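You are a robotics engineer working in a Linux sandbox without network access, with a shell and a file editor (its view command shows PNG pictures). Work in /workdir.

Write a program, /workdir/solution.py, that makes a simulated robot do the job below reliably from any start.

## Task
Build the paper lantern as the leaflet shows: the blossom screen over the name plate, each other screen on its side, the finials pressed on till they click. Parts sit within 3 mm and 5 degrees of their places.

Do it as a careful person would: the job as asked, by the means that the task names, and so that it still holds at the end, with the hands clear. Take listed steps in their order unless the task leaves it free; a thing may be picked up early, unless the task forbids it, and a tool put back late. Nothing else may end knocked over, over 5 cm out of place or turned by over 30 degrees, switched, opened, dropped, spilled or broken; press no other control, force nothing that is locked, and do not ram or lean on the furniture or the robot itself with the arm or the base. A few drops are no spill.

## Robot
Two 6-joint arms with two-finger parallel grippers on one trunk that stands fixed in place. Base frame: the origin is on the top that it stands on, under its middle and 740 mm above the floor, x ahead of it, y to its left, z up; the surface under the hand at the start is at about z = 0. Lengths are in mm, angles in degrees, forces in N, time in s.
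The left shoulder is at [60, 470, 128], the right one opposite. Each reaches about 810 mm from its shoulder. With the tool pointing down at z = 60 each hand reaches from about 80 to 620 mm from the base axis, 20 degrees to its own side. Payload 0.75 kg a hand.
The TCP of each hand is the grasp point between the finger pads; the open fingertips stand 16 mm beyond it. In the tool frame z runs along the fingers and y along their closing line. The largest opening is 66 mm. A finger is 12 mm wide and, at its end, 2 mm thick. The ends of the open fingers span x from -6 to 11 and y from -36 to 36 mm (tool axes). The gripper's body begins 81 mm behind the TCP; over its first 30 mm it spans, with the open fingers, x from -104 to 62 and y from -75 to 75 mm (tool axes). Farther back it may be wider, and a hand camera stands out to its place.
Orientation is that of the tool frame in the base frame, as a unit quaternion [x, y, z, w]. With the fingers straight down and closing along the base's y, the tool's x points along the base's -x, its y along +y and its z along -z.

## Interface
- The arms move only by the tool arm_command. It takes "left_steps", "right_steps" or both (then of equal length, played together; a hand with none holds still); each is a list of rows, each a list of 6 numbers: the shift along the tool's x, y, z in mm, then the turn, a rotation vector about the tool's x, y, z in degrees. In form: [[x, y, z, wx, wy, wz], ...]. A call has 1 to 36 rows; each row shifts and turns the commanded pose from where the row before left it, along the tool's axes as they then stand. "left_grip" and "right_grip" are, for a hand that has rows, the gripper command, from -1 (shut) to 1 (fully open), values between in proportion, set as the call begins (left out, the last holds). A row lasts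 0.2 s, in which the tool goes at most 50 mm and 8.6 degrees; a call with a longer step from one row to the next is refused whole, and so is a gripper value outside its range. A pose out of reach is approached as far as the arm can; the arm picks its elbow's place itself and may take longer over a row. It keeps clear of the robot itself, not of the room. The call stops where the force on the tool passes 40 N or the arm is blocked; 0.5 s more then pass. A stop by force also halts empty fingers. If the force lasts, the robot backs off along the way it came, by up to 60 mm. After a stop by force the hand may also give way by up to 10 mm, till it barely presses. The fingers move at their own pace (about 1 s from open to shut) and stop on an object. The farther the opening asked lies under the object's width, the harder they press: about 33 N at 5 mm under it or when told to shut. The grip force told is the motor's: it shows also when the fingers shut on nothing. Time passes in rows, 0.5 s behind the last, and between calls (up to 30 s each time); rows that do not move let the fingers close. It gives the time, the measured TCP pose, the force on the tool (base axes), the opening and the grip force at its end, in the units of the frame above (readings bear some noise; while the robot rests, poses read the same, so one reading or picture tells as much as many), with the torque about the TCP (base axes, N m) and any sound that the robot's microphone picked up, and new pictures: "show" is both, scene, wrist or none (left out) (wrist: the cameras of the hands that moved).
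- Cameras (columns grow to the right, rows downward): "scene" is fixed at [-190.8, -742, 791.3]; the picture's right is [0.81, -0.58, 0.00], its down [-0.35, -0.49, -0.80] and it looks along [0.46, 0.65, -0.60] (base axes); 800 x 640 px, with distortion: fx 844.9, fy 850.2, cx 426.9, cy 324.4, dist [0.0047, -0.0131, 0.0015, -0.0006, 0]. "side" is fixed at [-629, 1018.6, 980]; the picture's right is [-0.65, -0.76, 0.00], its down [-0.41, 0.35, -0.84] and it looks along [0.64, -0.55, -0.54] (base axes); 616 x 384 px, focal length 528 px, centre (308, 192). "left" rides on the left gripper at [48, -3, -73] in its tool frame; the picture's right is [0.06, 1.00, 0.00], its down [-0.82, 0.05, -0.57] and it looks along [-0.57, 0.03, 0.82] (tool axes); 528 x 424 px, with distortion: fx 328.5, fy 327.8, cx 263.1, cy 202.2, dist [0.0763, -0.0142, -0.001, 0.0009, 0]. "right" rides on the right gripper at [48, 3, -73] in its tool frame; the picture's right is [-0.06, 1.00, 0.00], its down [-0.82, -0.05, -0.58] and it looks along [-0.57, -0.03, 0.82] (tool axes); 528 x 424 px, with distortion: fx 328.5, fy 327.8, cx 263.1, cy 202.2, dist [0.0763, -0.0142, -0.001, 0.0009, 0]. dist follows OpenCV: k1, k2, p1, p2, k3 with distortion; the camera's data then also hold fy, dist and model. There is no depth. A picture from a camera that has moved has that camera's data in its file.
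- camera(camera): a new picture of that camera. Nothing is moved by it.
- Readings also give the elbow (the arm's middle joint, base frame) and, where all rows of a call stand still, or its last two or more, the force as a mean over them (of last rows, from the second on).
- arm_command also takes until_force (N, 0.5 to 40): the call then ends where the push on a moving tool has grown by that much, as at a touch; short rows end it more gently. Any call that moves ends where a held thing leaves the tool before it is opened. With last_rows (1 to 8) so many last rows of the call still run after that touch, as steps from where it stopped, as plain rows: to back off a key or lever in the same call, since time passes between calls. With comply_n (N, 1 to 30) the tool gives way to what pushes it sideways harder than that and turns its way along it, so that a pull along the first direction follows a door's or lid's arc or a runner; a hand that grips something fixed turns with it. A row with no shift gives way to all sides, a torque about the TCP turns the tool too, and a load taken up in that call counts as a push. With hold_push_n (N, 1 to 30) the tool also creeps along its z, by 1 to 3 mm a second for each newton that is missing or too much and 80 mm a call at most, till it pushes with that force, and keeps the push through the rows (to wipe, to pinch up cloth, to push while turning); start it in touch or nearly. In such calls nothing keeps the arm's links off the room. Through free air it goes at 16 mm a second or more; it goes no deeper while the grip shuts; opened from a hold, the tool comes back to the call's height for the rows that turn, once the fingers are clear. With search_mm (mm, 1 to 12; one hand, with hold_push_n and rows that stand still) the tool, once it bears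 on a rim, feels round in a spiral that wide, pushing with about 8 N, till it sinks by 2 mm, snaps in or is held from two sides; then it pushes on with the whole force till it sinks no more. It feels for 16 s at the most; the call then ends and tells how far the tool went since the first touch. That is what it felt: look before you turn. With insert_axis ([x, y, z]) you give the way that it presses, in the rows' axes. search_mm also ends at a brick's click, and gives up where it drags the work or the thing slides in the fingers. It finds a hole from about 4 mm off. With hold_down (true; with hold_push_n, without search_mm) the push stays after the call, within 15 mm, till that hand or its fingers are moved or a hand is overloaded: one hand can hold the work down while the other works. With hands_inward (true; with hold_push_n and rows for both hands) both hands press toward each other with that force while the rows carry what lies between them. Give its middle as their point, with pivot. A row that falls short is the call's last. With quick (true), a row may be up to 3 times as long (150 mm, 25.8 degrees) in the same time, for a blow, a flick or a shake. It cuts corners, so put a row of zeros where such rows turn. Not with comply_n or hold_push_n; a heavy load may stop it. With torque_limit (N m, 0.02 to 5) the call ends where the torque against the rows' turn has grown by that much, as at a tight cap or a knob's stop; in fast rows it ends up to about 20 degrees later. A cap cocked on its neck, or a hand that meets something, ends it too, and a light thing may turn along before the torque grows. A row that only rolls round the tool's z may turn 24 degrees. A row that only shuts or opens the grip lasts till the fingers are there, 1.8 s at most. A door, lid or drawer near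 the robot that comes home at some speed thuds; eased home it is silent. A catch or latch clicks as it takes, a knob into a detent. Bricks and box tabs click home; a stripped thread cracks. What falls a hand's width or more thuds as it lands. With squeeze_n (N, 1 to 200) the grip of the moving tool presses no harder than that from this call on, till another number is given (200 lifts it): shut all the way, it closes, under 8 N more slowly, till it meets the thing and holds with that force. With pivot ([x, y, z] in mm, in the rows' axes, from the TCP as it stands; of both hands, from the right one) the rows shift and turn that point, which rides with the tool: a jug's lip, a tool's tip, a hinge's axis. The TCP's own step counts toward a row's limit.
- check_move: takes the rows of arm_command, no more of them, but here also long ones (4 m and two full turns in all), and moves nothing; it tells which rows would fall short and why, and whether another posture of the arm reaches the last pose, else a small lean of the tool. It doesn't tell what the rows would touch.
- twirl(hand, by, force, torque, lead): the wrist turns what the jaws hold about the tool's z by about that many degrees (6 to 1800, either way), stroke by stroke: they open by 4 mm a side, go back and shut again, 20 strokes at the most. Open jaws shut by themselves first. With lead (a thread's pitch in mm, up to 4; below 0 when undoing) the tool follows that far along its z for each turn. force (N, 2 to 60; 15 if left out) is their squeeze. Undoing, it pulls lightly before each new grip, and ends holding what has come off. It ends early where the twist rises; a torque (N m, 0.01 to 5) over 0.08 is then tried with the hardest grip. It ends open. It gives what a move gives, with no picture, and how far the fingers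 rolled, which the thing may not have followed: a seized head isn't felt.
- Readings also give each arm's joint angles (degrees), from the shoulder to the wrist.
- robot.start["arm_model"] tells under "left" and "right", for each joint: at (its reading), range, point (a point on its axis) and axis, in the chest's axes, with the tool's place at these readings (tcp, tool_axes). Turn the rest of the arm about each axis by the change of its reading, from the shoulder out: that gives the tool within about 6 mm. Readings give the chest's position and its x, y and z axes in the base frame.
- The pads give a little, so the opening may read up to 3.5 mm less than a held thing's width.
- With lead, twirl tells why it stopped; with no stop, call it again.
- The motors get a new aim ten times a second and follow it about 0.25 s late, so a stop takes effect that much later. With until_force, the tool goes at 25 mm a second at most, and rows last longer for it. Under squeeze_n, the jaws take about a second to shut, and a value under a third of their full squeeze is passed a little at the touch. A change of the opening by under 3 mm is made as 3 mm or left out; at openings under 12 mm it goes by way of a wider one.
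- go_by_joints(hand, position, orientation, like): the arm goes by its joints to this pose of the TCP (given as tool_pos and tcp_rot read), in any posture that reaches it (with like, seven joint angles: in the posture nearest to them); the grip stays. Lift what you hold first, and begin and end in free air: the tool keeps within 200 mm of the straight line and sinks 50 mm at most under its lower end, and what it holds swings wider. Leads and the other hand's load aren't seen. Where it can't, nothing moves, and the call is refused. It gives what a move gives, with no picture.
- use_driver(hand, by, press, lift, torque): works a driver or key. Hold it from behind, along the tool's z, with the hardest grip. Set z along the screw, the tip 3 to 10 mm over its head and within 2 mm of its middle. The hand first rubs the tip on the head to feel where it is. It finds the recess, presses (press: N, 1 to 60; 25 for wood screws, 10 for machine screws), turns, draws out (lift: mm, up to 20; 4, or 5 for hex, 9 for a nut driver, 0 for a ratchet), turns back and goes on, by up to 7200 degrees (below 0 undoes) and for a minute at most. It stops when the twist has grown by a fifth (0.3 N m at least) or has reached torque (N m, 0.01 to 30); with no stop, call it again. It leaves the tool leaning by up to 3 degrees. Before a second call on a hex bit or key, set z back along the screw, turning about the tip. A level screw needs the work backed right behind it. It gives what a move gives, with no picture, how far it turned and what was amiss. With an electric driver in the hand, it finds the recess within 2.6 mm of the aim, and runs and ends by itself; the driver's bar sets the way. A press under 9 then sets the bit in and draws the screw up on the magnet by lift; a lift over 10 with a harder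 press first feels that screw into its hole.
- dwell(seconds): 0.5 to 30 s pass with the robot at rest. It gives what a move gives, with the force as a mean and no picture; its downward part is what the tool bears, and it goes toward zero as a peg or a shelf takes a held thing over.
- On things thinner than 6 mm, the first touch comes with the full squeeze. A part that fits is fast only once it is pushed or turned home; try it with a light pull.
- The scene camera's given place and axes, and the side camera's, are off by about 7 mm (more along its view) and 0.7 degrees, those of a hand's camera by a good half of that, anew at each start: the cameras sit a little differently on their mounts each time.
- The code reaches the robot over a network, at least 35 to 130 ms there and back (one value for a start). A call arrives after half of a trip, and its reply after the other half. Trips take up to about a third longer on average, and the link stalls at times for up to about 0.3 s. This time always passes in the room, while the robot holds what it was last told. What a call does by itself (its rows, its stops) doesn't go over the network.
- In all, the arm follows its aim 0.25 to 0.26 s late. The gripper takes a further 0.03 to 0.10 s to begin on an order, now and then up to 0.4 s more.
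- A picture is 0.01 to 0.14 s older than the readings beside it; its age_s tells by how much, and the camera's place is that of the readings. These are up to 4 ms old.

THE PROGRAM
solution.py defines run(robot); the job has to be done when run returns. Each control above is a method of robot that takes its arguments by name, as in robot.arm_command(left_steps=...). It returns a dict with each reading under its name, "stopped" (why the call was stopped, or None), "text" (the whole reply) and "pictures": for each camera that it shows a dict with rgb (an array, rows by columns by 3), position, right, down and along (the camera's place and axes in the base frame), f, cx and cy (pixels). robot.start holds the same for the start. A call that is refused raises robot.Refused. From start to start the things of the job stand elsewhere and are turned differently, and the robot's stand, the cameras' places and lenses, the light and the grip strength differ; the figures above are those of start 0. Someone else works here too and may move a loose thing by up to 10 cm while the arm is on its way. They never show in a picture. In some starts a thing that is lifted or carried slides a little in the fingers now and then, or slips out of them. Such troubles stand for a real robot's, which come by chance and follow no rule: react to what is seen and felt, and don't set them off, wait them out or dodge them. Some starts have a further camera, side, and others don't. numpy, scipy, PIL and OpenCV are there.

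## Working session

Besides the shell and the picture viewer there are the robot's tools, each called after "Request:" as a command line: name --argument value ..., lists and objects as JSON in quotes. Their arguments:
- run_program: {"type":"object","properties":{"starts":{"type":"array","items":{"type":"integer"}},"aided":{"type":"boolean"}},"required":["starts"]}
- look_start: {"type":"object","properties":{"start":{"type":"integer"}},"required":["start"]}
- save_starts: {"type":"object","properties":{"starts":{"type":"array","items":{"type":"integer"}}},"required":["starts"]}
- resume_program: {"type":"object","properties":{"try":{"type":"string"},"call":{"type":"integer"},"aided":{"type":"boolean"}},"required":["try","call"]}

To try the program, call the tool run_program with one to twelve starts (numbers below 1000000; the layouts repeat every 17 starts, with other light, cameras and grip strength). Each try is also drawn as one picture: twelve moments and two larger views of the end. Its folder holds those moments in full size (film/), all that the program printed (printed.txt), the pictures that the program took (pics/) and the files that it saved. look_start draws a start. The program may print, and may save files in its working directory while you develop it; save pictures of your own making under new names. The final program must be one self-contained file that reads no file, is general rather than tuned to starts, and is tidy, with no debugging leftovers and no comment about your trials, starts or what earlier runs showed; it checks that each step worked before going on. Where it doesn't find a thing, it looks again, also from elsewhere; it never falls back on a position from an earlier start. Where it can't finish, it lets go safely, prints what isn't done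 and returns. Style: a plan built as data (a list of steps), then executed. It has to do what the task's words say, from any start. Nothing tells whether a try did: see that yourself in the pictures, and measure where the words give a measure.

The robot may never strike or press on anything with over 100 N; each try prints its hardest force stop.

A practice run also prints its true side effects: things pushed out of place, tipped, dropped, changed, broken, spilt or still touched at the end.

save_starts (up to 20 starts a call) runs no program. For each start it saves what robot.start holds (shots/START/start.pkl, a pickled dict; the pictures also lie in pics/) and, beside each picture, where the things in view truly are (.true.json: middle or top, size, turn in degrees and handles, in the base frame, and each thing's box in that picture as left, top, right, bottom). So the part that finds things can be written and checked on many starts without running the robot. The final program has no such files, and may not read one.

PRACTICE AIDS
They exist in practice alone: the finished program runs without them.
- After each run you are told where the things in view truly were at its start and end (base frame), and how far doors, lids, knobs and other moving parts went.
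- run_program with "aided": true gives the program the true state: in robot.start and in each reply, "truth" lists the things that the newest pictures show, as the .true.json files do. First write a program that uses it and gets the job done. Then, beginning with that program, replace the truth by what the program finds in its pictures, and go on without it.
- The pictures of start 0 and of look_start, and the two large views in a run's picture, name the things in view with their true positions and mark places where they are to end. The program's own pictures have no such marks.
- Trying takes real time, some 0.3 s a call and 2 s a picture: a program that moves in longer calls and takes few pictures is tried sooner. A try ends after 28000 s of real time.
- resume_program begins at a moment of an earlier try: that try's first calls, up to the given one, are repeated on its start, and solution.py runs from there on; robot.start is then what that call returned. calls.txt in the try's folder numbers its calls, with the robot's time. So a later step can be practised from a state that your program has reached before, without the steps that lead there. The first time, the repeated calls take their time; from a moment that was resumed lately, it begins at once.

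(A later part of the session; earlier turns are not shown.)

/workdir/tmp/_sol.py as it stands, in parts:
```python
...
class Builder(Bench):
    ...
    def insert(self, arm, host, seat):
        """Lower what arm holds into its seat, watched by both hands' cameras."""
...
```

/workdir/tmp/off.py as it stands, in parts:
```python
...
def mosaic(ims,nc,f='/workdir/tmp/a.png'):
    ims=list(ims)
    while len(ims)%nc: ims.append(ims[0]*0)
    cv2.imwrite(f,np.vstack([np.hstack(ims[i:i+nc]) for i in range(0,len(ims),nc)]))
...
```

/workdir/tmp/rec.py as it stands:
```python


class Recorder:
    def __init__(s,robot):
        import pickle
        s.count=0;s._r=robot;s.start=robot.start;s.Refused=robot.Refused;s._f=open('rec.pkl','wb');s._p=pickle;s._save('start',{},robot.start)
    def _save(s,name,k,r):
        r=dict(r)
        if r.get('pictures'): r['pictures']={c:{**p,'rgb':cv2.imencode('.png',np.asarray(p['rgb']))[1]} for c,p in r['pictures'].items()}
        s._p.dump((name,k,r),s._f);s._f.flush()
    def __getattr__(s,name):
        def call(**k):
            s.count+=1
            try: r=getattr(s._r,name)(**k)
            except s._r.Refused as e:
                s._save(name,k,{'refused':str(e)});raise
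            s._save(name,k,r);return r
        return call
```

```bash
cd /workdir && cat src/g_build.py src/h_plan.py
```

```text
# ---------------------------------------------------------------- taking and putting

def finial_grasp(yaw, tilt, depth):
    """A grasp of the dome, whose middle lies depth beyond the grasp point."""
    return hand_pose((0, 0, FINIAL_BALL), yaw, tilt) @ shift(-1.5, 0, -depth)


# grasps, lying: hand poses in the part's axes, for when it stands and when it lies
# width, opening: finger gaps; symmetry: the turn after which the part is alike
# lift: how far it is drawn straight out; stages: heights over its seat at which it meets something, highest first
Handling = namedtuple("Handling", "grasps lying width opening symmetry lift stages")
HANDLING = {
    "post": Handling(
        [hand_pose((0, 0, 108), yaw, tilt) for yaw in range(0, 360, 90) for tilt in (0, 8, -8, 16, -16, 24, -24)],
        [], 20, 36, 360, 25, [TENON]),
    "crown": Handling(
        [turn(Z, side) @ hand_pose((0, CROWN_BAR, 18), yaw, tilt)
         for side in range(0, 360, 90) for yaw in (0, 180) for tilt in (0, 12)],
        [], 28.7, 44, 90, 25, [POST_TOP - POST_BODY]),
    "finial": Handling(
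        [finial_grasp(yaw, tilt, 7) for yaw in range(0, 360, 20) for tilt in (0, 10, -10, 20, -20, 30)],
        [finial_grasp(0, 55, 9.5), finial_grasp(0, 90, 8), finial_grasp(180, -90, 8)],
        22.8, 38, 20, 25, [POST_TOP - POST_BODY - CROWN_TOP]),
    **dict.fromkeys(SCREENS, Handling(
        [turn(Z, yaw) @ hand_pose((-along, 0, SCREEN_HEIGHT - 2), 0, tilt)
         for yaw in (0, 180) for along in (18, 28) for tilt in (10, 18, 26, 34, 42)],
        [], 6, 26, 180, 30, [POST_TOP - TENON, POST_BODY - TENON])),
}
LAMP_HOLDER = Handling([hand_pose((0, 0, BASE_TOP + 19.5), yaw) for yaw in range(0, 360, 30)],
                       [], 47.6, OPEN, 360, 70, [0])
BETWEEN_ARMS = np.array([380.0, 0.0])                   # where both hands reach the table with ease
MOST_PUSH = 29.0                                        # N, on a finial

# host: what the part is put on, or None for the table; seat: the part's pose there
Move = namedtuple("Move", "cost arm part grasp host seat")


def cost_of(move):
    return move.cost


def is_lying(part):
    return lean(part.pose) > 45


def on(host, seat):
    return seat if host is None else host.pose @ seat


class Builder(Bench):
    """The steps of the job."""

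    def __init__(self, robot):
        super().__init__(robot)
        self.mounted, self.move, self.origin, self.base_goal = {}, None, None, None

    def loose(self, name):
        return [part for part in self.named(name) if part not in self.mounted]

    # ---- choosing a move

    def awkwardness(self, arm, hand, rise, opening, part, strictness):
        """What speaks against having the hand at this pose and up to rise above it."""
        strain = max(arm.strain(hand), arm.strain(up(hand, rise)))
        if strain > 18:
            return np.inf
        room = self.room(np.vstack([apply(up(hand, rise * k), arm.body(opening)) for k in (0, 0.5, 1)]), part)
        swing, _, bend, _, pitch, roll = arm.nearest(up(hand, rise), READY)
        cramp = 2 * max(0, swing - 73) + max(0, pitch - 105) + max(0, 45 - bend) / 2
        return strictness * (strain + cramp / 20) + (6 * max(0, 6 - room) if room > -2 else np.inf) + abs(roll) / 30

    def best_move(self, arm, part, host, seats, limit=np.inf):
        """The easiest way for arm to bring part to one of the seats, if there is one that costs less than limit."""
        handling, costs = HANDLING[part.name], {}

        def putting(hand):
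            key = (np.round(hand, 2) + 0.0).tobytes()
            if key not in costs:
                rise = handling.stages[-1] + 14
                costs[key] = self.awkwardness(arm, hand, rise, handling.opening, part, 12)
            return costs[key]

        best = Move(limit, *[None] * 5)
        for grasp in sorted(handling.lying if is_lying(part) else handling.grasps, key=lambda grasp: -lean(grasp)):
            cost = (180 - lean(part.pose @ grasp)) / 3 + self.whim()
            if cost < best.cost:
                cost += self.awkwardness(arm, part.pose @ grasp, handling.lift, handling.opening, part, 2)
            if cost < best.cost:
                seat = min(seats, key=lambda seat: putting(on(host, seat) @ grasp))
                cost += putting(on(host, seat) @ grasp)
                if cost < best.cost:
                    best = Move(cost, arm, part, grasp, host, seat)
        return best

    def base_cost(self, place, seats, limit):
        """How awkward the screens would be to put in with the base at place; limit at the most."""
        now, self.base.local, cost = self.base.local, place, 0.0
        for colour, seat in seats.items():
            (screen,) = self.named(colour)
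            cost += self.best_move(self.left, screen, self.base, [seat, seat @ turn(Z, 180)], limit - cost).cost
        self.base.local = now
        return cost

    def handy_base_place(self, seats):
        """Where to slide the base, by less than 45 mm and 20 degrees, if a screen's seat is hard to reach."""
        start = best = self.base.pose
        least = self.base_cost(start, seats, 1000)
        rim = self.base.shape.edges[::4, :3] * [1, 1, 0] + 30 * Z
        ways = itertools.product((0, 22, 42), range(0, 360, 30), (0, -18, 18)) if least > 85 else []
        for distance, direction, yaw in (way for way in ways if way[0] or not way[1]):
            place = pose(apply(turn(Z, direction), distance * X)) @ start @ turn(Z, yaw)
            if self.room(apply(place, rim), self.base) > 25:
                cost = self.base_cost(place, seats, least)
                if cost < least - 3:
                    best, least = place, cost
        return None if best is start else best

    def free_spots(self, part):
        """Free places on the table that both hands reach, the handiest first."""
        spots = [BETWEEN_ARMS + (x, y) for x in range(-120, 61, 30) for y in range(-90, 91, 30)]
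        spots = [spot for spot in spots if self.room(np.array([[*spot, 45]]), part) > 46]
        return [shift(*spot) for spot in sorted(spots, key=lambda spot: length(spot - BETWEEN_ARMS))[:3]]

    def next_move(self, name, host, seat):
        """Straight to the seat if that is easy; else to stand on the table, or to lie there more handily."""
        parts = [part for part in self.loose(name) if part.known]
        turns = [turn(Z, degrees) for degrees in range(0, 360, HANDLING[name].symmetry)]
        best = Move(np.inf, *[None] * 5)
        for part in parts:
            best = min(best, self.best_move(self.left, part, host, [seat @ T for T in turns], best.cost), key=cost_of)
        if name == "finial":
            for (rest, detour), part, arm in itertools.product(zip(RESTS[name], (12, 80)), parts, self.arms[::-1]):
                if is_lying(part) or rest is UPRIGHT and length(part.place - self.left.shoulder) > 500:
                    seats = [spot @ T @ rest for spot in self.free_spots(part) for T in turns]
                    move = self.best_move(arm, part, None, seats, best.cost - detour)
                    best = min(best, move._replace(cost=move.cost + detour), key=cost_of)
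        if best.arm is None:
            raise Trouble(f"sees no way to take a {name}")
        return best

    # ---- taking

    def holds(self, arm, handling):
        return handling.width - 3.8 < arm.gap < handling.width + 2.5

    def confirm(self, part, planned):
        """Make sure that the last look showed part where and as the move was planned."""
        if part.known and part.parent is None and part.name == "finial" and self.seen[part].share < 0.7:
            self.lose(part)
            self.detect()
        if part.known and self.seen[part].share < 0.4:
            self.lose(part)
        if not part.known or length(step_between(planned, part.pose)) > 15:
            raise Trouble(f"the {part.name} is not where it was")

    def close_on(self, arm, part, grasp, handling):
        """Come down on a part, guided by the hand's camera, and shut the fingers."""
        planned = part.pose
        self.go(arm, up(part.pose @ grasp, 75), handling.opening)
        self.look(arm)
        if self.seen[part].expected > 12 or not part.known:
            self.confirm(part, planned)
        arm.ease(up(part.pose @ grasp, 38), 12)
        self.look(arm)
        self.confirm(part, planned)
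        arm.ease(up(part.pose @ grasp, 20), 8)
        arm.ease(up(part.pose @ grasp, 8), 6)
        arm.ease(part.pose @ grasp, free=False)
        arm.set_gap(0)
        if not self.holds(arm, handling):
            arm.set_gap(handling.opening)
            raise Trouble(f"the fingers missed the {part.name}")

    def take(self, move):
        _, arm, part, grasp, _, _ = move
        handling = HANDLING[part.name]
        self.close_on(arm, part, grasp, handling)
        self.move, self.origin, arm.load = move, (part.parent, part.local), part
        offset = step_between(arm.hand.pose, part.pose @ grasp) * [1, 0, 1, 0, 1, 0]
        self.world.hang(part, arm.hand, step_pose(offset) @ inverse(grasp))
        self.world.loosen(part, (1, 0.6, 1, 1.5, 1.5, 1.2), grasp)
        arm.ease(up(arm.hand.pose, handling.lift), 6, free=False)
        self.look(arm)

    # ---- putting

    def hand_over(self, arm, host, seat, height):
        """The hand's pose with its load that high over the seat."""
        if not self.holds(arm, HANDLING[arm.load.name]):
            raise Trouble(f"the {arm.load.name} has slipped out")
        return up(on(host, seat) @ inverse(arm.load.local), height)

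    def let_go(self, arm, host, local, spread):
        part = arm.load
        arm.set_gap(HANDLING[part.name].opening)
        self.world.hang(part, host, local)
        self.world.slide(part, spread)
        arm.load = self.move = None
        arm.ease(up(arm.hand.pose, 55), 10, free=False)

    def put_down(self, arm, host, seat):
        self.go(arm, self.hand_over(arm, host, seat, 38))
        self.look(arm)
        for height in (26, 14, 6, 1.5, -0.5):
            arm.ease(self.hand_over(arm, host, seat, height), free=height > 0)
        self.let_go(arm, host, seat, 1.5 * FLAT)
        self.look(arm)

    def insert(self, arm, host, seat):
        """Lower what arm holds into its seat, watched by both hands' cameras."""
        part, watcher = arm.load, arm.partner
        stages = HANDLING[part.name].stages

        def bring(height, **options):
            arm.ease(self.hand_over(arm, host, seat, height), **options)

        def miss():
            return step_between(on(host, seat), part.pose)

        arm.heard = ""
        self.go(arm, self.hand_over(arm, host, seat, stages[0] + 30))
        self.watch(watcher, up(on(host, seat), stages[-1])[:3, 3], FROM_THE_SIDE,
                   on(host, seat)[:3, 0] if part.name in SCREENS else None, stages[0] + 30)
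        self.allow_for(part, 4)
        self.look(arm, watcher)
        bring(stages[0] + 16)
        for stage in stages:
            for height in (9, 4.5, 3, 2.5, 2):
                bring(stage + height)
                self.look(arm, watcher)
                if height < 5 and length(miss()[:2]) < 0.9:
                    break
        entry, end = stages[-1] - 8, 3 if part.name == "finial" else 0
        for number, height in enumerate(np.linspace(entry, end, int((entry - end + 15) / 16) + 1)):
            bring(height, free=False)
            if miss()[2] > height + 4.5:
                raise Trouble(f"the {part.name} does not go in")
            if number % 3 == 0 and height > 4:
                self.look(arm, watcher)
        clicked = part.name != "finial" or self.press(arm)
        self.let_go(arm, host, inverse(host.pose) @ part.pose, (1, 1, 1.5, 1, 1, 1))
        for neighbour in self.mounted:
            self.allow_for(neighbour, 6)
        self.look(arm, watcher)
        if not clicked or not self.sits(part, host, seat):
            raise Trouble(f"the {part.name} is not home")

    def press(self, arm):
        """Push down harder and harder till the part clicks, then take the push off."""
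        start = arm.aim
        for depth in np.arange(5, 65, 2.5):
            arm.follow([arm.nearest(up(arm.tool(start), -depth), start)], 2.6)
            if "snap" in arm.heard or arm.force[2] > MOST_PUSH:
                break
        arm.follow([arm.nearest(up(arm.tool(start), -3), start)], 5)
        return "snap" in arm.heard

    def sits(self, part, host, seat):
        miss = step_between(on(host, seat), part.pose)
        return part.known and length(miss[:3]) < 3 and length(miss[3:5]) < 5

    # ---- the steps

    def survey(self):
        """Find everything, tell the screens apart and see how the base and the posts are turned."""
        large = self.named("base", "screen rack", "post rack", "crown")
        self.search(large, LOOKOUTS)
        for thing in large:
            if not thing.known:
                raise Trouble(f"cannot find the {thing.name}")
        self.sort_screens()
        self.find_base()
        self.orient(self.named("post"))

    def find_base(self):
        self.search([self.base], [self.base.place[:2], *LOOKOUTS])
        self.orient([self.base])

    def slide_base(self, seats):
        """Slide the base a little by its lamp holder, if the left hand cannot reach all its sides."""
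        arm = self.left
        self.base_goal = self.handy_base_place(seats) if self.base_goal is None else self.base_goal
        if self.base_goal is None:
            return
        grasp = min(LAMP_HOLDER.grasps, key=lambda grasp: self.whim() + sum(
            self.awkwardness(arm, T @ grasp, 70, OPEN, self.base, 2) for T in (self.base.pose, self.base_goal)))
        self.close_on(arm, self.base, grasp, LAMP_HOLDER)
        try:
            arm.ease(self.base_goal @ inverse(self.base.pose) @ arm.hand.pose, 4, free=False)
        finally:
            arm.set_gap(OPEN)
        self.world.hang(self.base, None, self.base_goal, 5 * FLAT)
        arm.ease(up(arm.hand.pose, 75), 10, free=False)
        self.look(arm)
        self.find_base()
        if length(step_between(self.base_goal, self.base.pose)) > 12:
            raise Trouble("the base has not followed the hand")

    def look_over(self, name):
        """Check where the loose parts of a kind are now, and search for those that are missing."""
        parts = self.loose(name)
        self.look_at(np.mean([part.place for part in parts], 0) * [1, 1, 0], FROM_ABOVE)
        for part in parts:
            spots = sorted([part.place[:2], *LOOKOUTS], key=lambda spot: length(spot - part.place[:2]))
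            self.search([part], spots, (0,) if any(other.known for other in parts) else (0, 60, -60))

    def mount(self, name, host_name, seat):
        """Bring a part of that name to its seat, by way of the table if need be."""
        (host,) = self.named(host_name)
        for _ in range(5):
            if self.move is None:
                if not all(part.known for part in self.loose(name)) and self.setbacks:
                    self.look_over(name)
                self.take(self.next_move(name, host, seat))
            move = self.move
            if move.host is not None:
                self.insert(move.arm, host, move.seat)
                self.mounted[move.part] = host, move.seat
                return
            self.put_down(move.arm, None, move.seat)
        raise Trouble(f"cannot get a {name} to hand")

    def inspect(self):
        """Look at the lantern from both sides."""
        for arm in self.arms:
            self.watch(arm, self.base.place + 120 * Z, Stance(0, 30, 310))
        self.look(*self.arms)
        for part, (host, seat) in self.mounted.items():
            if not self.sits(part, host, seat):
                raise Trouble(f"a {part.name} is not in its place")

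    def recover(self):
        """After a setback: note what has left the fingers and lift the hands out of the work."""
        self.setbacks += 1
        for arm in self.arms:
            arm.set_gap(None)
            if arm.load and not self.holds(arm, HANDLING[arm.load.name]):
                arm.set_gap(HANDLING[arm.load.name].opening)
                self.lose(arm.load)
                arm.load = self.move = None
            if self.room(apply(arm.hand.pose, arm.outline())) < 25:
                arm.ease(up(arm.hand.pose, 30), 8, free=False)
        if not self.base.known:
            self.find_base()

    def stand_back(self):
        """Put back what is still held and draw both arms away."""
        for arm in self.arms:
            if arm.load:
                self.put_down(arm, *self.origin)
            self.park(arm)


# ---------------------------------------------------------------- the plan

Step = namedtuple("Step", "title action arguments")
POST_FOOT = BASE_TOP - TENON
ATTEMPTS = 5


def post_step(corner):
    """The grooves of a post face along the two sides that meet at its corner."""
    seat = shift(*CORNERS[corner], POST_FOOT) @ turn(Z, 180 + 90 * corner)
    return Step(f"set a post at corner {corner + 1}", Builder.mount, ("post", "base", seat))


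def screen_seat(side):
    """Sides are named as seen from the name plate."""
    quarter = ("right", "back", "left", "front").index(side)
    return turn(Z, 90 * quarter) @ shift(CORNERS[0][0], 0, BASE_TOP) @ turn(Z, 90)


def finial_steps(corner):
    seat = shift(*CORNERS[corner], CROWN_TOP)
    return [Step("look over the finials", Builder.look_over, ("finial",)),
            Step(f"press on a finial at corner {corner + 1}", Builder.mount, ("finial", "crown", seat))]


# by the colour of the top rail: snowflake, leaf, blossom and bamboo, in the leaflet's order
SCREEN_SEATS = {"blue": screen_seat("left"), "red": screen_seat("back"),
                "pink": screen_seat("front"), "green": screen_seat("right")}
PLAN = [
    Step("find the parts", Builder.survey, ()),
    Step("bring the base within reach", Builder.slide_base, (SCREEN_SEATS,)),
    *(post_step(corner) for corner in (0, 3, 1, 2)),
    *(Step(f"slide in the {colour} screen", Builder.mount, (colour, "base", seat))
      for colour, seat in SCREEN_SEATS.items()),
    Step("lay on the crown", Builder.mount, ("crown", "base", shift(z=POST_FOOT + POST_BODY))),
    *(step for corner in range(4) for step in finial_steps(corner)),
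    Step("check the lantern", Builder.inspect, ()),
]


def carry_out(builder, step, setbacks):
    """Try a step till it has worked; tells whether it has."""
    builder.setbacks = 0
    for attempt in range(ATTEMPTS):
        try:
            if attempt:
                builder.recover()
            step.action(builder, *step.arguments)
            return True
        except setbacks as trouble:
            print(f"{step.title}: {trouble}")
    return False


def run(robot):
    builder, setbacks = Builder(robot), (Trouble, robot.Refused)
    left_to_do = list(itertools.dropwhile(lambda step: carry_out(builder, step, setbacks), PLAN))
    last = Step("draw the hands clear", Builder.stand_back, ())
    left_to_do += [] if carry_out(builder, last, setbacks) else [last]
    print("Not done: " + "; ".join(step.title for step in left_to_do) if left_to_do else "The lantern is built.")
```

```bash
cd /workdir && cat src/d_arm.py; cat tmp/dev.py tmp/mk.sh
```

```text
# ---------------------------------------------------------------- an arm

JOINT_ERROR = (1.0, 1.2, 1.2, 1.2, 1.5, 3.5)        # how far a joint may truly be from its reading
HAND_SLACK = np.array([0.7, 0.7, 0.7, 0.3, 0.3, 0.3])  # what changes with posture, about the wrist
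MOUNT_ERROR = (3.0, 3.0, 3.5, 0.45, 0.45, 0.45)
MOST_SWING, LEAST_BEND = 75.5, 28.0                 # the waist clears the body, the elbow stays bent
READY = np.array([45.0, 0, 90, 0, 90, 0])
FIXED = np.zeros(6)
OPEN, WRIST, LINK_RADIUS = 66.0, 200.0, 55.0
HOUSING = np.array([*itertools.product(np.linspace(-104, 62, 9), np.linspace(-75, 75, 8), (-81, -111)),
                    *itertools.product((38, 58), (-12, 0, 12), [-66])])
MOST_ROWS = 36


class Trouble(Exception):
    """A step did not go as meant."""


def lens_pose(picture):
    return square_up(picture["position"], picture["right"], picture["down"], picture["along"])


class Arm:
    """One arm, its true pose kept in the world's tree, and its ways of moving."""

    def __init__(self, robot, world, side):
        self.robot, self.world, self.side = robot, world, side
        start = robot.start
        model = start["arm_model"][side]
        self.used = [k for k, axis in enumerate(model["axis"]) if any(axis)]
        self.limits = np.array(model["range"], float)[self.used].T + [[3], [-3]]
        self.limits[1, 0], self.limits[0, 2] = MOST_SWING, LEAST_BEND
        chest = square_up(start["chest position"], *start["chest axes"])
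        self.shoulder = apply(chest, model["point"][1])
        self.links, self.joints, before = [], [], np.eye(4)
        for k, error in zip(self.used, JOINT_ERROR):
            z = unit(model["axis"][k])
            x = unit(np.cross(z, np.eye(3)[np.abs(z).argmin()]))
            frame = chest @ square_up(model["point"][k], x, np.cross(z, x), z)
            self.links.append(inverse(before) @ frame @ turn(Z, -model["at"][k]))
            parent = self.joints[-1] if self.joints else None
            self.joints.append(world.add("joint", parent, self.links[-1], (0, 0, 0, 0, 0, error)))
            before = frame
        self.links.append(inverse(before) @ chest @ square_up(model["tcp"], *model["tool_axes"]))
        self.hand = world.add("hand", self.joints[-1], self.links[-1], FIXED)
        self.slacken(1)
        self.fingers = [world.add("finger", self.hand, np.eye(4), FIXED, finger_shape(s)) for s in (1, -1)]
        self.angles, self.bias, self.heard = np.zeros(6), np.zeros(6), ""
        self.load = self.partner = None
        self.aim = np.array(model["at"])[self.used]
        mount = inverse(self.tool(self.aim, true=False)) @ lens_pose(start["pictures"][side])
        self.camera = world.add("camera", self.hand, mount, MOUNT_ERROR)
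        self.note(start)
        self.reach = length(self.frames([0, 0, LEAST_BEND, 0, 0, 0])[4][:3, 3] - self.shoulder)
        self.aim = self.nearest(pose(self.hand.place, FINGERS_DOWN), true=False)

    # ---- kinematics

    def frames(self, angles, true=True):
        """The joints' frames and the tool's: where they truly are, or where they are read to be."""
        T, frames = np.eye(4), []
        for link, joint, angle, now in zip(self.links, self.joints, angles, self.angles):
            T = T @ (joint.local @ turn(Z, angle - now) if true else link @ turn(Z, angle))
            frames.append(T)
        return frames + [T @ (self.hand.local if true else self.links[-1])]

    def tool(self, angles, true=True):
        return self.frames(angles, true)[-1]

    @property
    def tip(self):
        """The point that counts: the foot of what the hand holds, else the grasp point."""
        return pose(self.load.local[:3, 3]) if self.load else np.eye(4)

    def nearest(self, target, seed=None, true=True):
        """The joint angles that put the tip where target would, the tool leaning as little as the limits ask."""
        tip = self.tip if true else np.eye(4)
        angles = np.array(self.angles if seed is None else seed, float)
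        low, high = self.limits[:, :5] if true else np.full((2, 5), np.inf) * [[-1], [1]]
        weight, stride, last = np.array([1, 1, 1, 0.2, 0.2, 0.2]), 20.0, np.zeros(5)
        for _ in range(60):
            *joints, T = self.frames(angles, true)
            T = T @ tip
            axes, points = np.array([F[:3, 2] for F in joints]), np.array([F[:3, 3] for F in joints])
            J = np.hstack([np.radians(np.cross(axes, T[:3, 3] - points)) @ T[:3, :3], axes @ T[:3, :3]]).T
            room = np.c_[np.clip([low - angles[:5], high - angles[:5]], -stride, stride), [-360, 360]]
            room[1] = np.maximum(room[1], room[0] + 1e-6)
            change = lsq_linear(weight[:, None] * J, weight * step_between(T, target @ tip), room, method="bvls").x
            angles = np.r_[angles[:5] + change[:5], wrap(angles[5] + change[5])]
            if length(change) < 0.02:
                break
            stride, last = stride * (0.6 if change[:5] @ last < 0 else 1), change[:5]
        return np.clip(angles, *self.limits) if true else angles

    def strain(self, target):
        """By how many degrees the tool has to lean away from target to get to its place."""
        if length(apply(target, -WRIST * Z) - self.shoulder) > self.reach + 50:
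            return np.inf
        miss = step_between(self.tool(self.nearest(target, READY)) @ self.tip, target @ self.tip)
        return length(miss[3:]) if length(miss[:3]) < 2 else np.inf

    def within_reach(self, target, seed=None):
        angles = self.nearest(target, seed)
        if length(((self.tool(angles) - target) @ self.tip)[:3, 3]) > 2:
            raise Trouble(f"the {self.side} arm cannot reach {np.round(target[:3, 3])}")
        return angles

    def bearing(self, place):
        return np.degrees(np.arctan2(*(place - self.shoulder)[1::-1]))

    # ---- readings

    def note(self, reply):
        def value(name):
            return reply[f"{self.side}_{name}"]

        reading = pose(value("tool_pos"), Rotation.from_quat(value("tcp_rot")).as_matrix())
        angles = self.nearest(reading, np.array(value("joint angles"))[self.used], true=False)
        change, self.angles = angles - self.angles, angles
        for joint, degrees in zip(self.joints, change):
            joint.local = joint.local @ turn(Z, degrees)
        keep = 0.99 * np.exp(-length(change) / 25)
        self.world.fade(self.hand, self.links[-1], keep)
        self.slacken(np.sqrt(1 - keep ** 2))
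        self.gap, self.force = value("finger_gap"), np.array(value("ft_force"))
        self.heard += str(reply.get("heard") or "")
        for finger, side in zip(self.fingers, (1, -1)):
            finger.local = shift(y=side * self.gap / 2)

    def slacken(self, scale):
        self.world.loosen(self.hand, scale * HAND_SLACK, shift(z=-WRIST))

    def view(self):
        reply = self.robot.camera(camera=self.side)
        self.heard += str(reply.get("heard") or "")
        return View(reply["pictures"][self.side], self.camera)

    def body(self, gap):
        """Points that outline the hand, in the tool's axes."""
        finger = np.array([(x * (5 + 0.28 * back) + 2.4 - 0.08 * back, gap / 2 + y * (1.7 + 0.45 * back), 16 - back)
                           for x in (-1, 0, 1) for y in (0.2, 1) for back in range(0, 57, 8)])
        return np.vstack([finger, finger * [1, -1, 1], HOUSING])

    def outline(self):
        held = [apply(self.load.local, self.load.shape.edges[::7, :3])] if self.load else []
        return np.vstack([self.body(self.gap), *held])

    def bulk(self, angles):
        """Points along the middles of the links, and points that outline the hand and its load."""
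        *joints, T = self.frames(angles)
        spine = [F[:3, 3] for F in (joints[1], joints[2], joints[4])] + [apply(T, (0, 0, -120))]
        return np.vstack([np.linspace(a, b, 8) for a, b in zip(spine, spine[1:])]), apply(T, self.outline())

    def balls(self, angles):
        """Middles and radii of balls that cover the arm."""
        links, hand = self.bulk(angles)
        return np.vstack([links, hand]), np.r_[np.full(len(links), LINK_RADIUS), np.full(len(hand), 5)]

    # ---- moves

    def droop(self, angles):
        """By how much each joint rests short of its aim: what weight does, and what friction adds either way."""
        T = self.tool(angles)
        reach = length((T[:3, 3] - WRIST * T[:3, 2] - self.shoulder)[:2])
        weight = np.array([0, 0.46 - 0.0029 * reach, 0.38, 0, -0.87, 0])
        return weight, np.array([0.13, 0.0014 * reach, 0.3, 0.12, 0.18, 0.12])

    def forget_aim(self):
        self.aim, self.bias = self.angles + self.droop(self.angles)[0], np.zeros(6)

    def play(self, aims, gap=None, **options):
        """Send one row for each set of joint aims; raises Trouble if the arm is stopped or falls short."""
        if gap is not None:
            options[f"{self.side}_grip"] = float(np.clip(2 * gap / OPEN - 1, -1, 1))
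        for first in range(0, len(aims), MOST_ROWS):
            chunk = aims[first:first + MOST_ROWS]
            poses = [self.tool(angles, true=False) for angles in (self.aim, *chunk)]
            options[f"{self.side}_steps"] = [step_between(A, B).tolist() for A, B in zip(poses, poses[1:])]
            reply = self.robot.arm_command(**options)
            self.note(reply)
            self.partner.note(reply)
            self.aim = chunk[-1]
            if reply["stopped"] or f"{self.side} hand out of reach" in reply["text"]:
                self.forget_aim()
                raise Trouble(f"the {self.side} arm did not get through: {reply['stopped'] or 'out of reach'}")

    def rows_to(self, start, end, pace):
        """Joint aims from start to end, no more than pace mm a row."""
        count = 1
        while True:
            aims = np.linspace(start, end, count + 1)
            poses = [self.tool(angles, true=False) for angles in aims]
            steps = np.array([step_between(A, B) for A, B in zip(poses, poses[1:])]).reshape(-1, 2, 3)
            excess = (np.linalg.norm(steps, axis=2) / [pace, 7.5]).max()
            if excess <= 1:
                return list(aims[1:])
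            count = int(np.ceil(count * excess))

    def line(self, start, target, spacing=30):
        """Joint angles along the straight way from the pose at start to target."""
        T = self.tool(start)
        step = step_between(T, target)
        count = int(max(length(step[:3]) / spacing, length(step[3:]) / 7)) + 1
        way = [start]
        for k in range(1, count + 1):
            way.append(self.within_reach(T @ step_pose(step * k / count), way[-1]))
        return way[1:]

    def follow(self, way, pace, **options):
        aims = [self.aim]
        for angles in way:
            aims += self.rows_to(aims[-1], np.clip(angles, *(self.limits + [[-1.2], [1.2]])), pace)
        self.play(aims[1:] + aims[-1:], **options)

    def route(self, target, height):
        """Three runs of joint angles: up till the hand and its load are above height, across, down to target."""
        points = self.outline()

        def raised(T):
            return up(T, max(0, height - apply(T, points)[:, 2].min()))

        end = self.within_reach(target, READY)
        *rise, top = self.line(self.angles, raised(self.hand.pose))
        *fall, over = self.line(end, raised(self.tool(end)))
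        count = int((np.abs(over - top) / [5, 5, 5, 12, 12, 15]).max()) + 2
        across = [self.nearest(raised(self.tool(angles)), angles) for angles in np.linspace(top, over, count)]
        return rise, across, [*fall[::-1], end]

    def travel(self, way, gap=None):
        self.follow([angles + self.droop(angles)[0] for angles in way], 35, gap=gap)
        weight, friction = self.droop(self.angles)
        self.bias = np.zeros(6)
        if np.any(np.abs(self.aim - self.angles - weight) > friction + 1.5):
            self.forget_aim()

    def ease(self, target, pace=4, free=True, **options):
        """Go straight and slowly to target, leading each joint by its friction; in free air, learn its bias."""
        way = self.line(self.angles, target, 10)
        weight, friction = self.droop(way[-1])
        start = before = self.angles
        lead = np.clip(self.aim - start - weight - self.bias, -friction, friction)
        aims = []
        for angles in way:
            lead = np.clip(lead + (angles - before) / 0.1 * friction, -friction, friction)
            aims.append(angles + weight + self.bias + lead)
            before = angles
        self.follow(aims, pace, **options)
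        if free:
            lag = self.aim - self.angles - weight
            slid = (self.angles - start) * np.sign(lead) > 0.15
            seen = np.where(slid, lag - lead, np.clip(self.bias, lag - friction, lag + friction))
            self.bias = np.clip(self.bias + 0.6 * (seen - self.bias), -2, 2)

    def set_gap(self, gap, **options):
        self.play([self.aim] * 6, gap, **options)


import pickle,time,os
np.set_printoptions(precision=2,suppress=True,linewidth=200)
_print=print
def log(*a):
    with open('log.txt','a') as f: _print(*a,file=f)
def print(*a): log('>>>',*a);_print(*a)
def overlay(world,view,sc=2):
    e=expected_edges(world,view)
    o,s=find_edges(view,e,np.full(len(e.owner),4.))
    ok=((np.abs(o)<1.2)&(s>.15)).any(1)
    im=cv2.resize((255*(np.clip(view.rgb,0,255)/255)**.75).astype('u1')[...,::-1].copy(),None,fx=sc,fy=sc,interpolation=cv2.INTER_CUBIC)
    for p,k in zip(e.pixel,ok):
        cv2.circle(im,tuple(np.round(((p+.5)*sc-.5)*16).astype(int)),16,(0,255,0) if k else (255,0,255),-1,cv2.LINE_AA,4)
    return im
def _wrap(cls,name,after=None,before=None):
    f=getattr(cls,name)
    def g(s,*a,**k):
        if before: before(s,*a,**k)
        r=f(s,*a,**k)
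        if after: after(s,r,*a,**k)
        return r
    g.__name__=name;setattr(cls,name,g)
def _n(s): return s.left.robot.count
def _seen(s): return ' '.join(f'{t.name[:8]}:{a}/{b:.2f}' for t,(a,b) in s.seen.items() if a>5 and t.name!='finger')
def _draw(s):
    for v in s.views: cv2.imwrite(f'o{_n(s):03d}_{"left" if v.camera is s.left.camera else "right"}.jpg',overlay(s.world,v))
def _looked(s,r,*arms):
    log('look',_n(s),''.join(a.side[0] for a in arms),_seen(s));_draw(s);m=getattr(s,'move',None)
    if m: log('    miss',step_between(on(m.host,m.seat),m.part.pose),'inhand',step_between(np.eye(4),m.part.local@m.grasp),m.arm.gap,m.arm.force)
_wrap(Bench,'look',_looked)
def _rec(s,r,t,v,l):
    if r: log('found',t.name,t.middle,round(heading(t.pose)),round(lean(t.pose)),_seen(s));_draw(s)
_wrap(Bench,'recognise',_rec)
_wrap(Bench,'lose',None,lambda s,t:log('LOSE',_n(s),t.name,t.middle,s.seen.get(t)))
_wrap(Bench,'watch',lambda s,r,arm,p,*a,**k:log('watch',arm.side,r,p,arm.hand.place,round(180-lean(arm.hand.pose))))
_wrap(Bench,'orient',lambda s,r,ts:log('oriented',[(t.name,np.round(t.place[:2]),round(heading(t.pose)),s.votes[t]) for t in ts]))
_wrap(Builder,'next_move',lambda s,m,*a:log('MOVE',_n(s),m.part.name,m.arm.side,round(m.cost,1),'from',m.part.place,'tilt',round(180-lean(m.part.pose@m.grasp)),'to',on(m.host,m.seat)[:3,3]))
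_wrap(Builder,'close_on',lambda s,r,arm,part,grasp,h:log('  closed',_n(s),step_between(part.pose@grasp,arm.hand.pose),arm.gap))
_wrap(Builder,'press',lambda s,r,arm:log('  pressed',_n(s),r))
_wrap(Builder,'sits',lambda s,r,part,host,seat:log('SITS',part.name,r,step_between(on(host,seat),part.pose)))
def flat_pose(x,y,z,a): return shift(x,y,z)@turn(Z,a)
def offs(arm): return np.array([heading(inverse(l@turn(Z,a))@j.local) for l,a,j in zip(arm.links,arm.angles,arm.joints)])
class _P(pickle.Pickler):
    def persistent_id(s,o):
        if isinstance(o,Recorder): return 'robot'
        if isinstance(o,type) and globals().get(o.__name__) is o: return 'c:'+o.__name__
        for k,v in SHAPES.items():
            if o is v: return 's:'+k
def dump_state(shop,extra=None):
    v,shop.views=shop.views,[]
    _P(open(f'state{_n(shop)}.pkl','wb')).dump((shop,extra));shop.views=v
def load_state(f,robot):
    class U(pickle.Unpickler):
        def persistent_load(s,k): return robot if k=='robot' else globals()[k[2:]] if k[0]=='c' else SHAPES[k[2:]]
    return U(open(f,'rb')).load()
_carry=carry_out
def carry_out(b,step,sb):
    i=next((i for i,s in enumerate(PLAN) if s is step),-1)
    log('=====',_n(b),i,step.title,round(time.process_time()));dump_state(b,i);return _carry(b,step,sb)
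_run=run
def run(robot): _run(Recorder(robot))
#!/bin/bash
# usage: mk.sh extra.py ...
cd /workdir; cat src/*.py tmp/rec.py "$@" > solution.py; python3 -m py_compile solution.py
```

```bash
cd /workdir && cat tmp/rec.py tmp/off.py tmp/t17.py tmp/ed.py tmp/seed.py tmp/ev.py; ls; ls runs 2>/dev/null | tail -5
```

```text
class Recorder:
    def __init__(s,robot):
        import pickle
        s.count=0;s._r=robot;s.start=robot.start;s.Refused=robot.Refused;s._f=open('rec.pkl','wb');s._p=pickle;s._save('start',{},robot.start)
    def _save(s,name,k,r):
        r=dict(r)
        if r.get('pictures'): r['pictures']={c:{**p,'rgb':cv2.imencode('.png',np.asarray(p['rgb']))[1]} for c,p in r['pictures'].items()}
        s._p.dump((name,k,r),s._f);s._f.flush()
    def __getattr__(s,name):
        def call(**k):
            s.count+=1
            try: r=getattr(s._r,name)(**k)
            except s._r.Refused as e:
                s._save(name,k,{'refused':str(e)});raise
            s._save(name,k,r);return r
        return call
import sys,types,pickle,glob,time,numpy as np,cv2
sys.path.insert(0,'/workdir/tmp')
np.set_printoptions(precision=2,suppress=True,linewidth=200)
def load(files=None):
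    m=types.ModuleType('sol');sys.modules['sol']=m
    src=''.join(open(f).read() for f in (files or sorted(glob.glob('/workdir/src/*.py'))))
    open('/workdir/tmp/_sol.py','w').write(src)
    exec(compile(src,'/workdir/tmp/_sol.py','exec'),m.__dict__);return m
def overlay(m,world,view,sc=2):
    e=m.expected_edges(world,view)
    o,s=m.find_edges(view,e,np.full(len(e.owner),4.))
    ok=((np.abs(o)<1.2)&(s>.15)).any(1)
    im=cv2.resize((255*(np.clip(view.rgb,0,255)/255)**.75).astype('u1')[...,::-1].copy(),None,fx=sc,fy=sc,interpolation=cv2.INTER_CUBIC)
    for p,k in zip(e.pixel,ok):
        cv2.circle(im,tuple(np.round(((p+.5)*sc-.5)*16).astype(int)),16 if sc>1.2 else 10,(0,255,0) if k else (255,0,255),-1,cv2.LINE_AA,4)
    return im
def mosaic(ims,nc,f='/workdir/tmp/a.png'):
    ims=list(ims)
    while len(ims)%nc: ims.append(ims[0]*0)
    cv2.imwrite(f,np.vstack([np.hstack(ims[i:i+nc]) for i in range(0,len(ims),nc)]))
def readrec(d,pics=True):
    out=[];f=open(d+'/rec.pkl','rb')
    while True:
        try: n,k,r=pickle.load(f)
        except Exception: return out
        if pics:
            for p in (r.get('pictures') or {}).values(): p['rgb']=cv2.imdecode(p['rgb'],1)
        out.append((n,k,r))

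class Done(Exception): pass
class Replay:
    class Refused(Exception): pass
    def __init__(s,d,stop=None):
        s.R=readrec(glob.glob('/workdir/runs/'+d+'*')[0]);s.start=s.R[0][2];s.i=0;s.stop=stop
    def __getattr__(s,name):
        def call(**k):
            s.i+=1
            if s.i>=len(s.R) or (s.stop and s.i>s.stop): raise Done()
            n,kk,r=s.R[s.i]
            assert n==name and kk.get('camera')==k.get('camera'),(s.i,n,name)
            if 'refused' in r: raise s.Refused(r['refused'])
            return r
        return call
def replay(m,d,stop=None):
    import os
    r=Replay(d,stop);m.Recorder=lambda x:x
    os.makedirs('/workdir/runs/off',exist_ok=True);os.chdir('/workdir/runs/off')
    try: m.run(r)
    except Done: pass
    os.chdir('/workdir');return r

class Rc:
    def __init__(s,r): s.r=r;s.start=r.start;s.Refused=r.Refused
    count=property(lambda s:s.r.i)
    def __getattr__(s,n): return getattr(s.r,n)
def from_state(m,run,n):
    m.Recorder=Rc;r=Replay(run);r.i=n
    return (r,)+m.load_state(glob.glob(f'/workdir/runs/{run}*/state{n}.pkl')[0],Rc(r))
from off import *
m=load(['/workdir/tmp/sol020.py']);m.log=lambda *a:None;m._draw=lambda s:None
r,s,i=from_state(m,sys.argv[1],0);r.stop=4
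bm=m.best_match;ims=[]
def b2(w,v,l,p,mat,d):
    o=bm(w,v,l,p,mat,d);print(r.i,m.MATERIALS[np.bincount(mat).argmax()],len(p),round(o[0],2),None if o[1] is None else (o[1][:3,3],round(m.heading(o[1]))));return o
m.best_match=b2
su=m.support
def s2(w,v):
    o=su(w,v);print('   ',' '.join(f'{t.name[:8]}:{a}/{b:.2f}' for t,(a,b) in o.items() if a>5));ims.append(overlay(m,w,v[0],1));return o
m.support=s2
mi=m.materials_in;L=[]
def m2(v):
    l=mi(v);pal=np.array([(128,128,128),(0,0,0),(255,255,255),(40,70,130),(120,190,220),(0,200,255),(200,120,255),(0,160,0),(0,0,220),(220,80,0)],'u1');L.append(pal[l]);return l
m.materials_in=m2
try: s.survey()
except (Done,m.Trouble): pass
mosaic([L[0],ims[1],ims[2],L[-1]],2)
def sub(f,a,b,n=1):
    f='/workdir/'+f;s=open(f).read();assert s.count(a)>=1,(f,a);open(f,'w').write(s.replace(a,b,n))
def cut(f,a,b,new):
    f='/workdir/'+f;s=open(f).read();i=s.index(a);j=s.index(b,i) if b else len(s);open(f,'w').write(s[:i]+new+s[j:])
from off import *
import json
def bench(m,k):
    class Rb: start=pickle.load(open(f'/workdir/shots/{k}/start.pkl','rb'))
    th={}
    for f in glob.glob(f'/workdir/shots/{k}/pics/*.true.json'):
        for t in json.load(open(f))['things']: th[(t['name'],tuple(t['centre']))]=t
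    T=list(th.values());g=lambda k:[t for t in T if k in t['name']]
    fit,m.fit=m.fit,lambda *a,**k:None
    s=m.Builder(Rb);m.fit=fit
    P=lambda t,z=0:m.shift(*t['centre'][:2],z)@m.turn(m.Z,t['yaw'])
    def put(t,T): t.local=T;t.found=True
    put(s.base,P(g('base')[0]));put(s.crown,P(g('crown')[0],10))
    put(s.named('post rack')[0],m.shift(*np.mean([t['centre'][:2] for t in g('post')],0)))
    put(s.named('screen rack')[0],m.shift(*np.mean([t['centre'][:2] for t in g('screen')],0)))
    for c,k in zip(('green','blue','pink','red'),m.RACK_SLOTS): s.named(c)[0].local=k
    for p in s.named('post'): p.local=p.local@m.turn(m.Z,min(g('post'),key=lambda t:np.linalg.norm(t['centre'][:2]-p.place[:2]))['yaw'])
    for f,t in zip(s.named('finial'),g('finial')): put(f,P(t))
    return s
def dry(m,s,steps,verbose=False):
    out=[]
    for st in steps:
        if st.action.__name__!='mount': continue
        name,h,seat=st.arguments;h=s.named(h)[0]
        for _ in range(4):
            t=time.time()
            try: mv=s.next_move(name,h,seat)
            except m.Trouble: out.append((name,np.inf));break
            out.append((name,mv.cost));s.world.hang(mv.part,mv.host,mv.seat)
            if verbose: print(name,mv.arm.side,round(mv.cost,1),round(180-m.lean(mv.grasp)),round(time.time()-t,1))
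            if mv.host: s.mounted[mv.part]=(h,mv.seat);break
    return out
from off import *
# events in a run: stops, sounds, out of reach
for d in sorted(glob.glob('runs/'+sys.argv[1]+'*')):
    R=readrec(d,False);print('==',d,len(R))
    for i,(n,k,r) in enumerate(R):
        ev=[x for x in(r.get('stopped'),r.get('heard'),r.get('refused')) if x]+[l for l in r.get('text','').split('\n') if 'out of reach' in l]
        if ev and ev!=['snap']:
            s='left' if 'left_steps' in k else 'right'
            print(i,s,r.get(s+'_tool_pos'),r.get(s+'_finger_gap'),[e[:90] for e in ev])
__pycache__
pics
runs
shots
solution.py
src
start0
tmp
019_start12
019_start3
020_start11
020_start12
off
```

```bash
cd /workdir; python3 - <<'E'
import sys;sys.path.insert(0,'tmp')
from off import *
ims=[cv2.imread(f'shots/{k}/pics/000_scene.png') for k in (1,3,5,11,12,15)]
mosaic([cv2.resize(i,None,fx=.6,fy=.6,interpolation=cv2.INTER_AREA) for i in ims],3)
E
```

```text
(no output)
```

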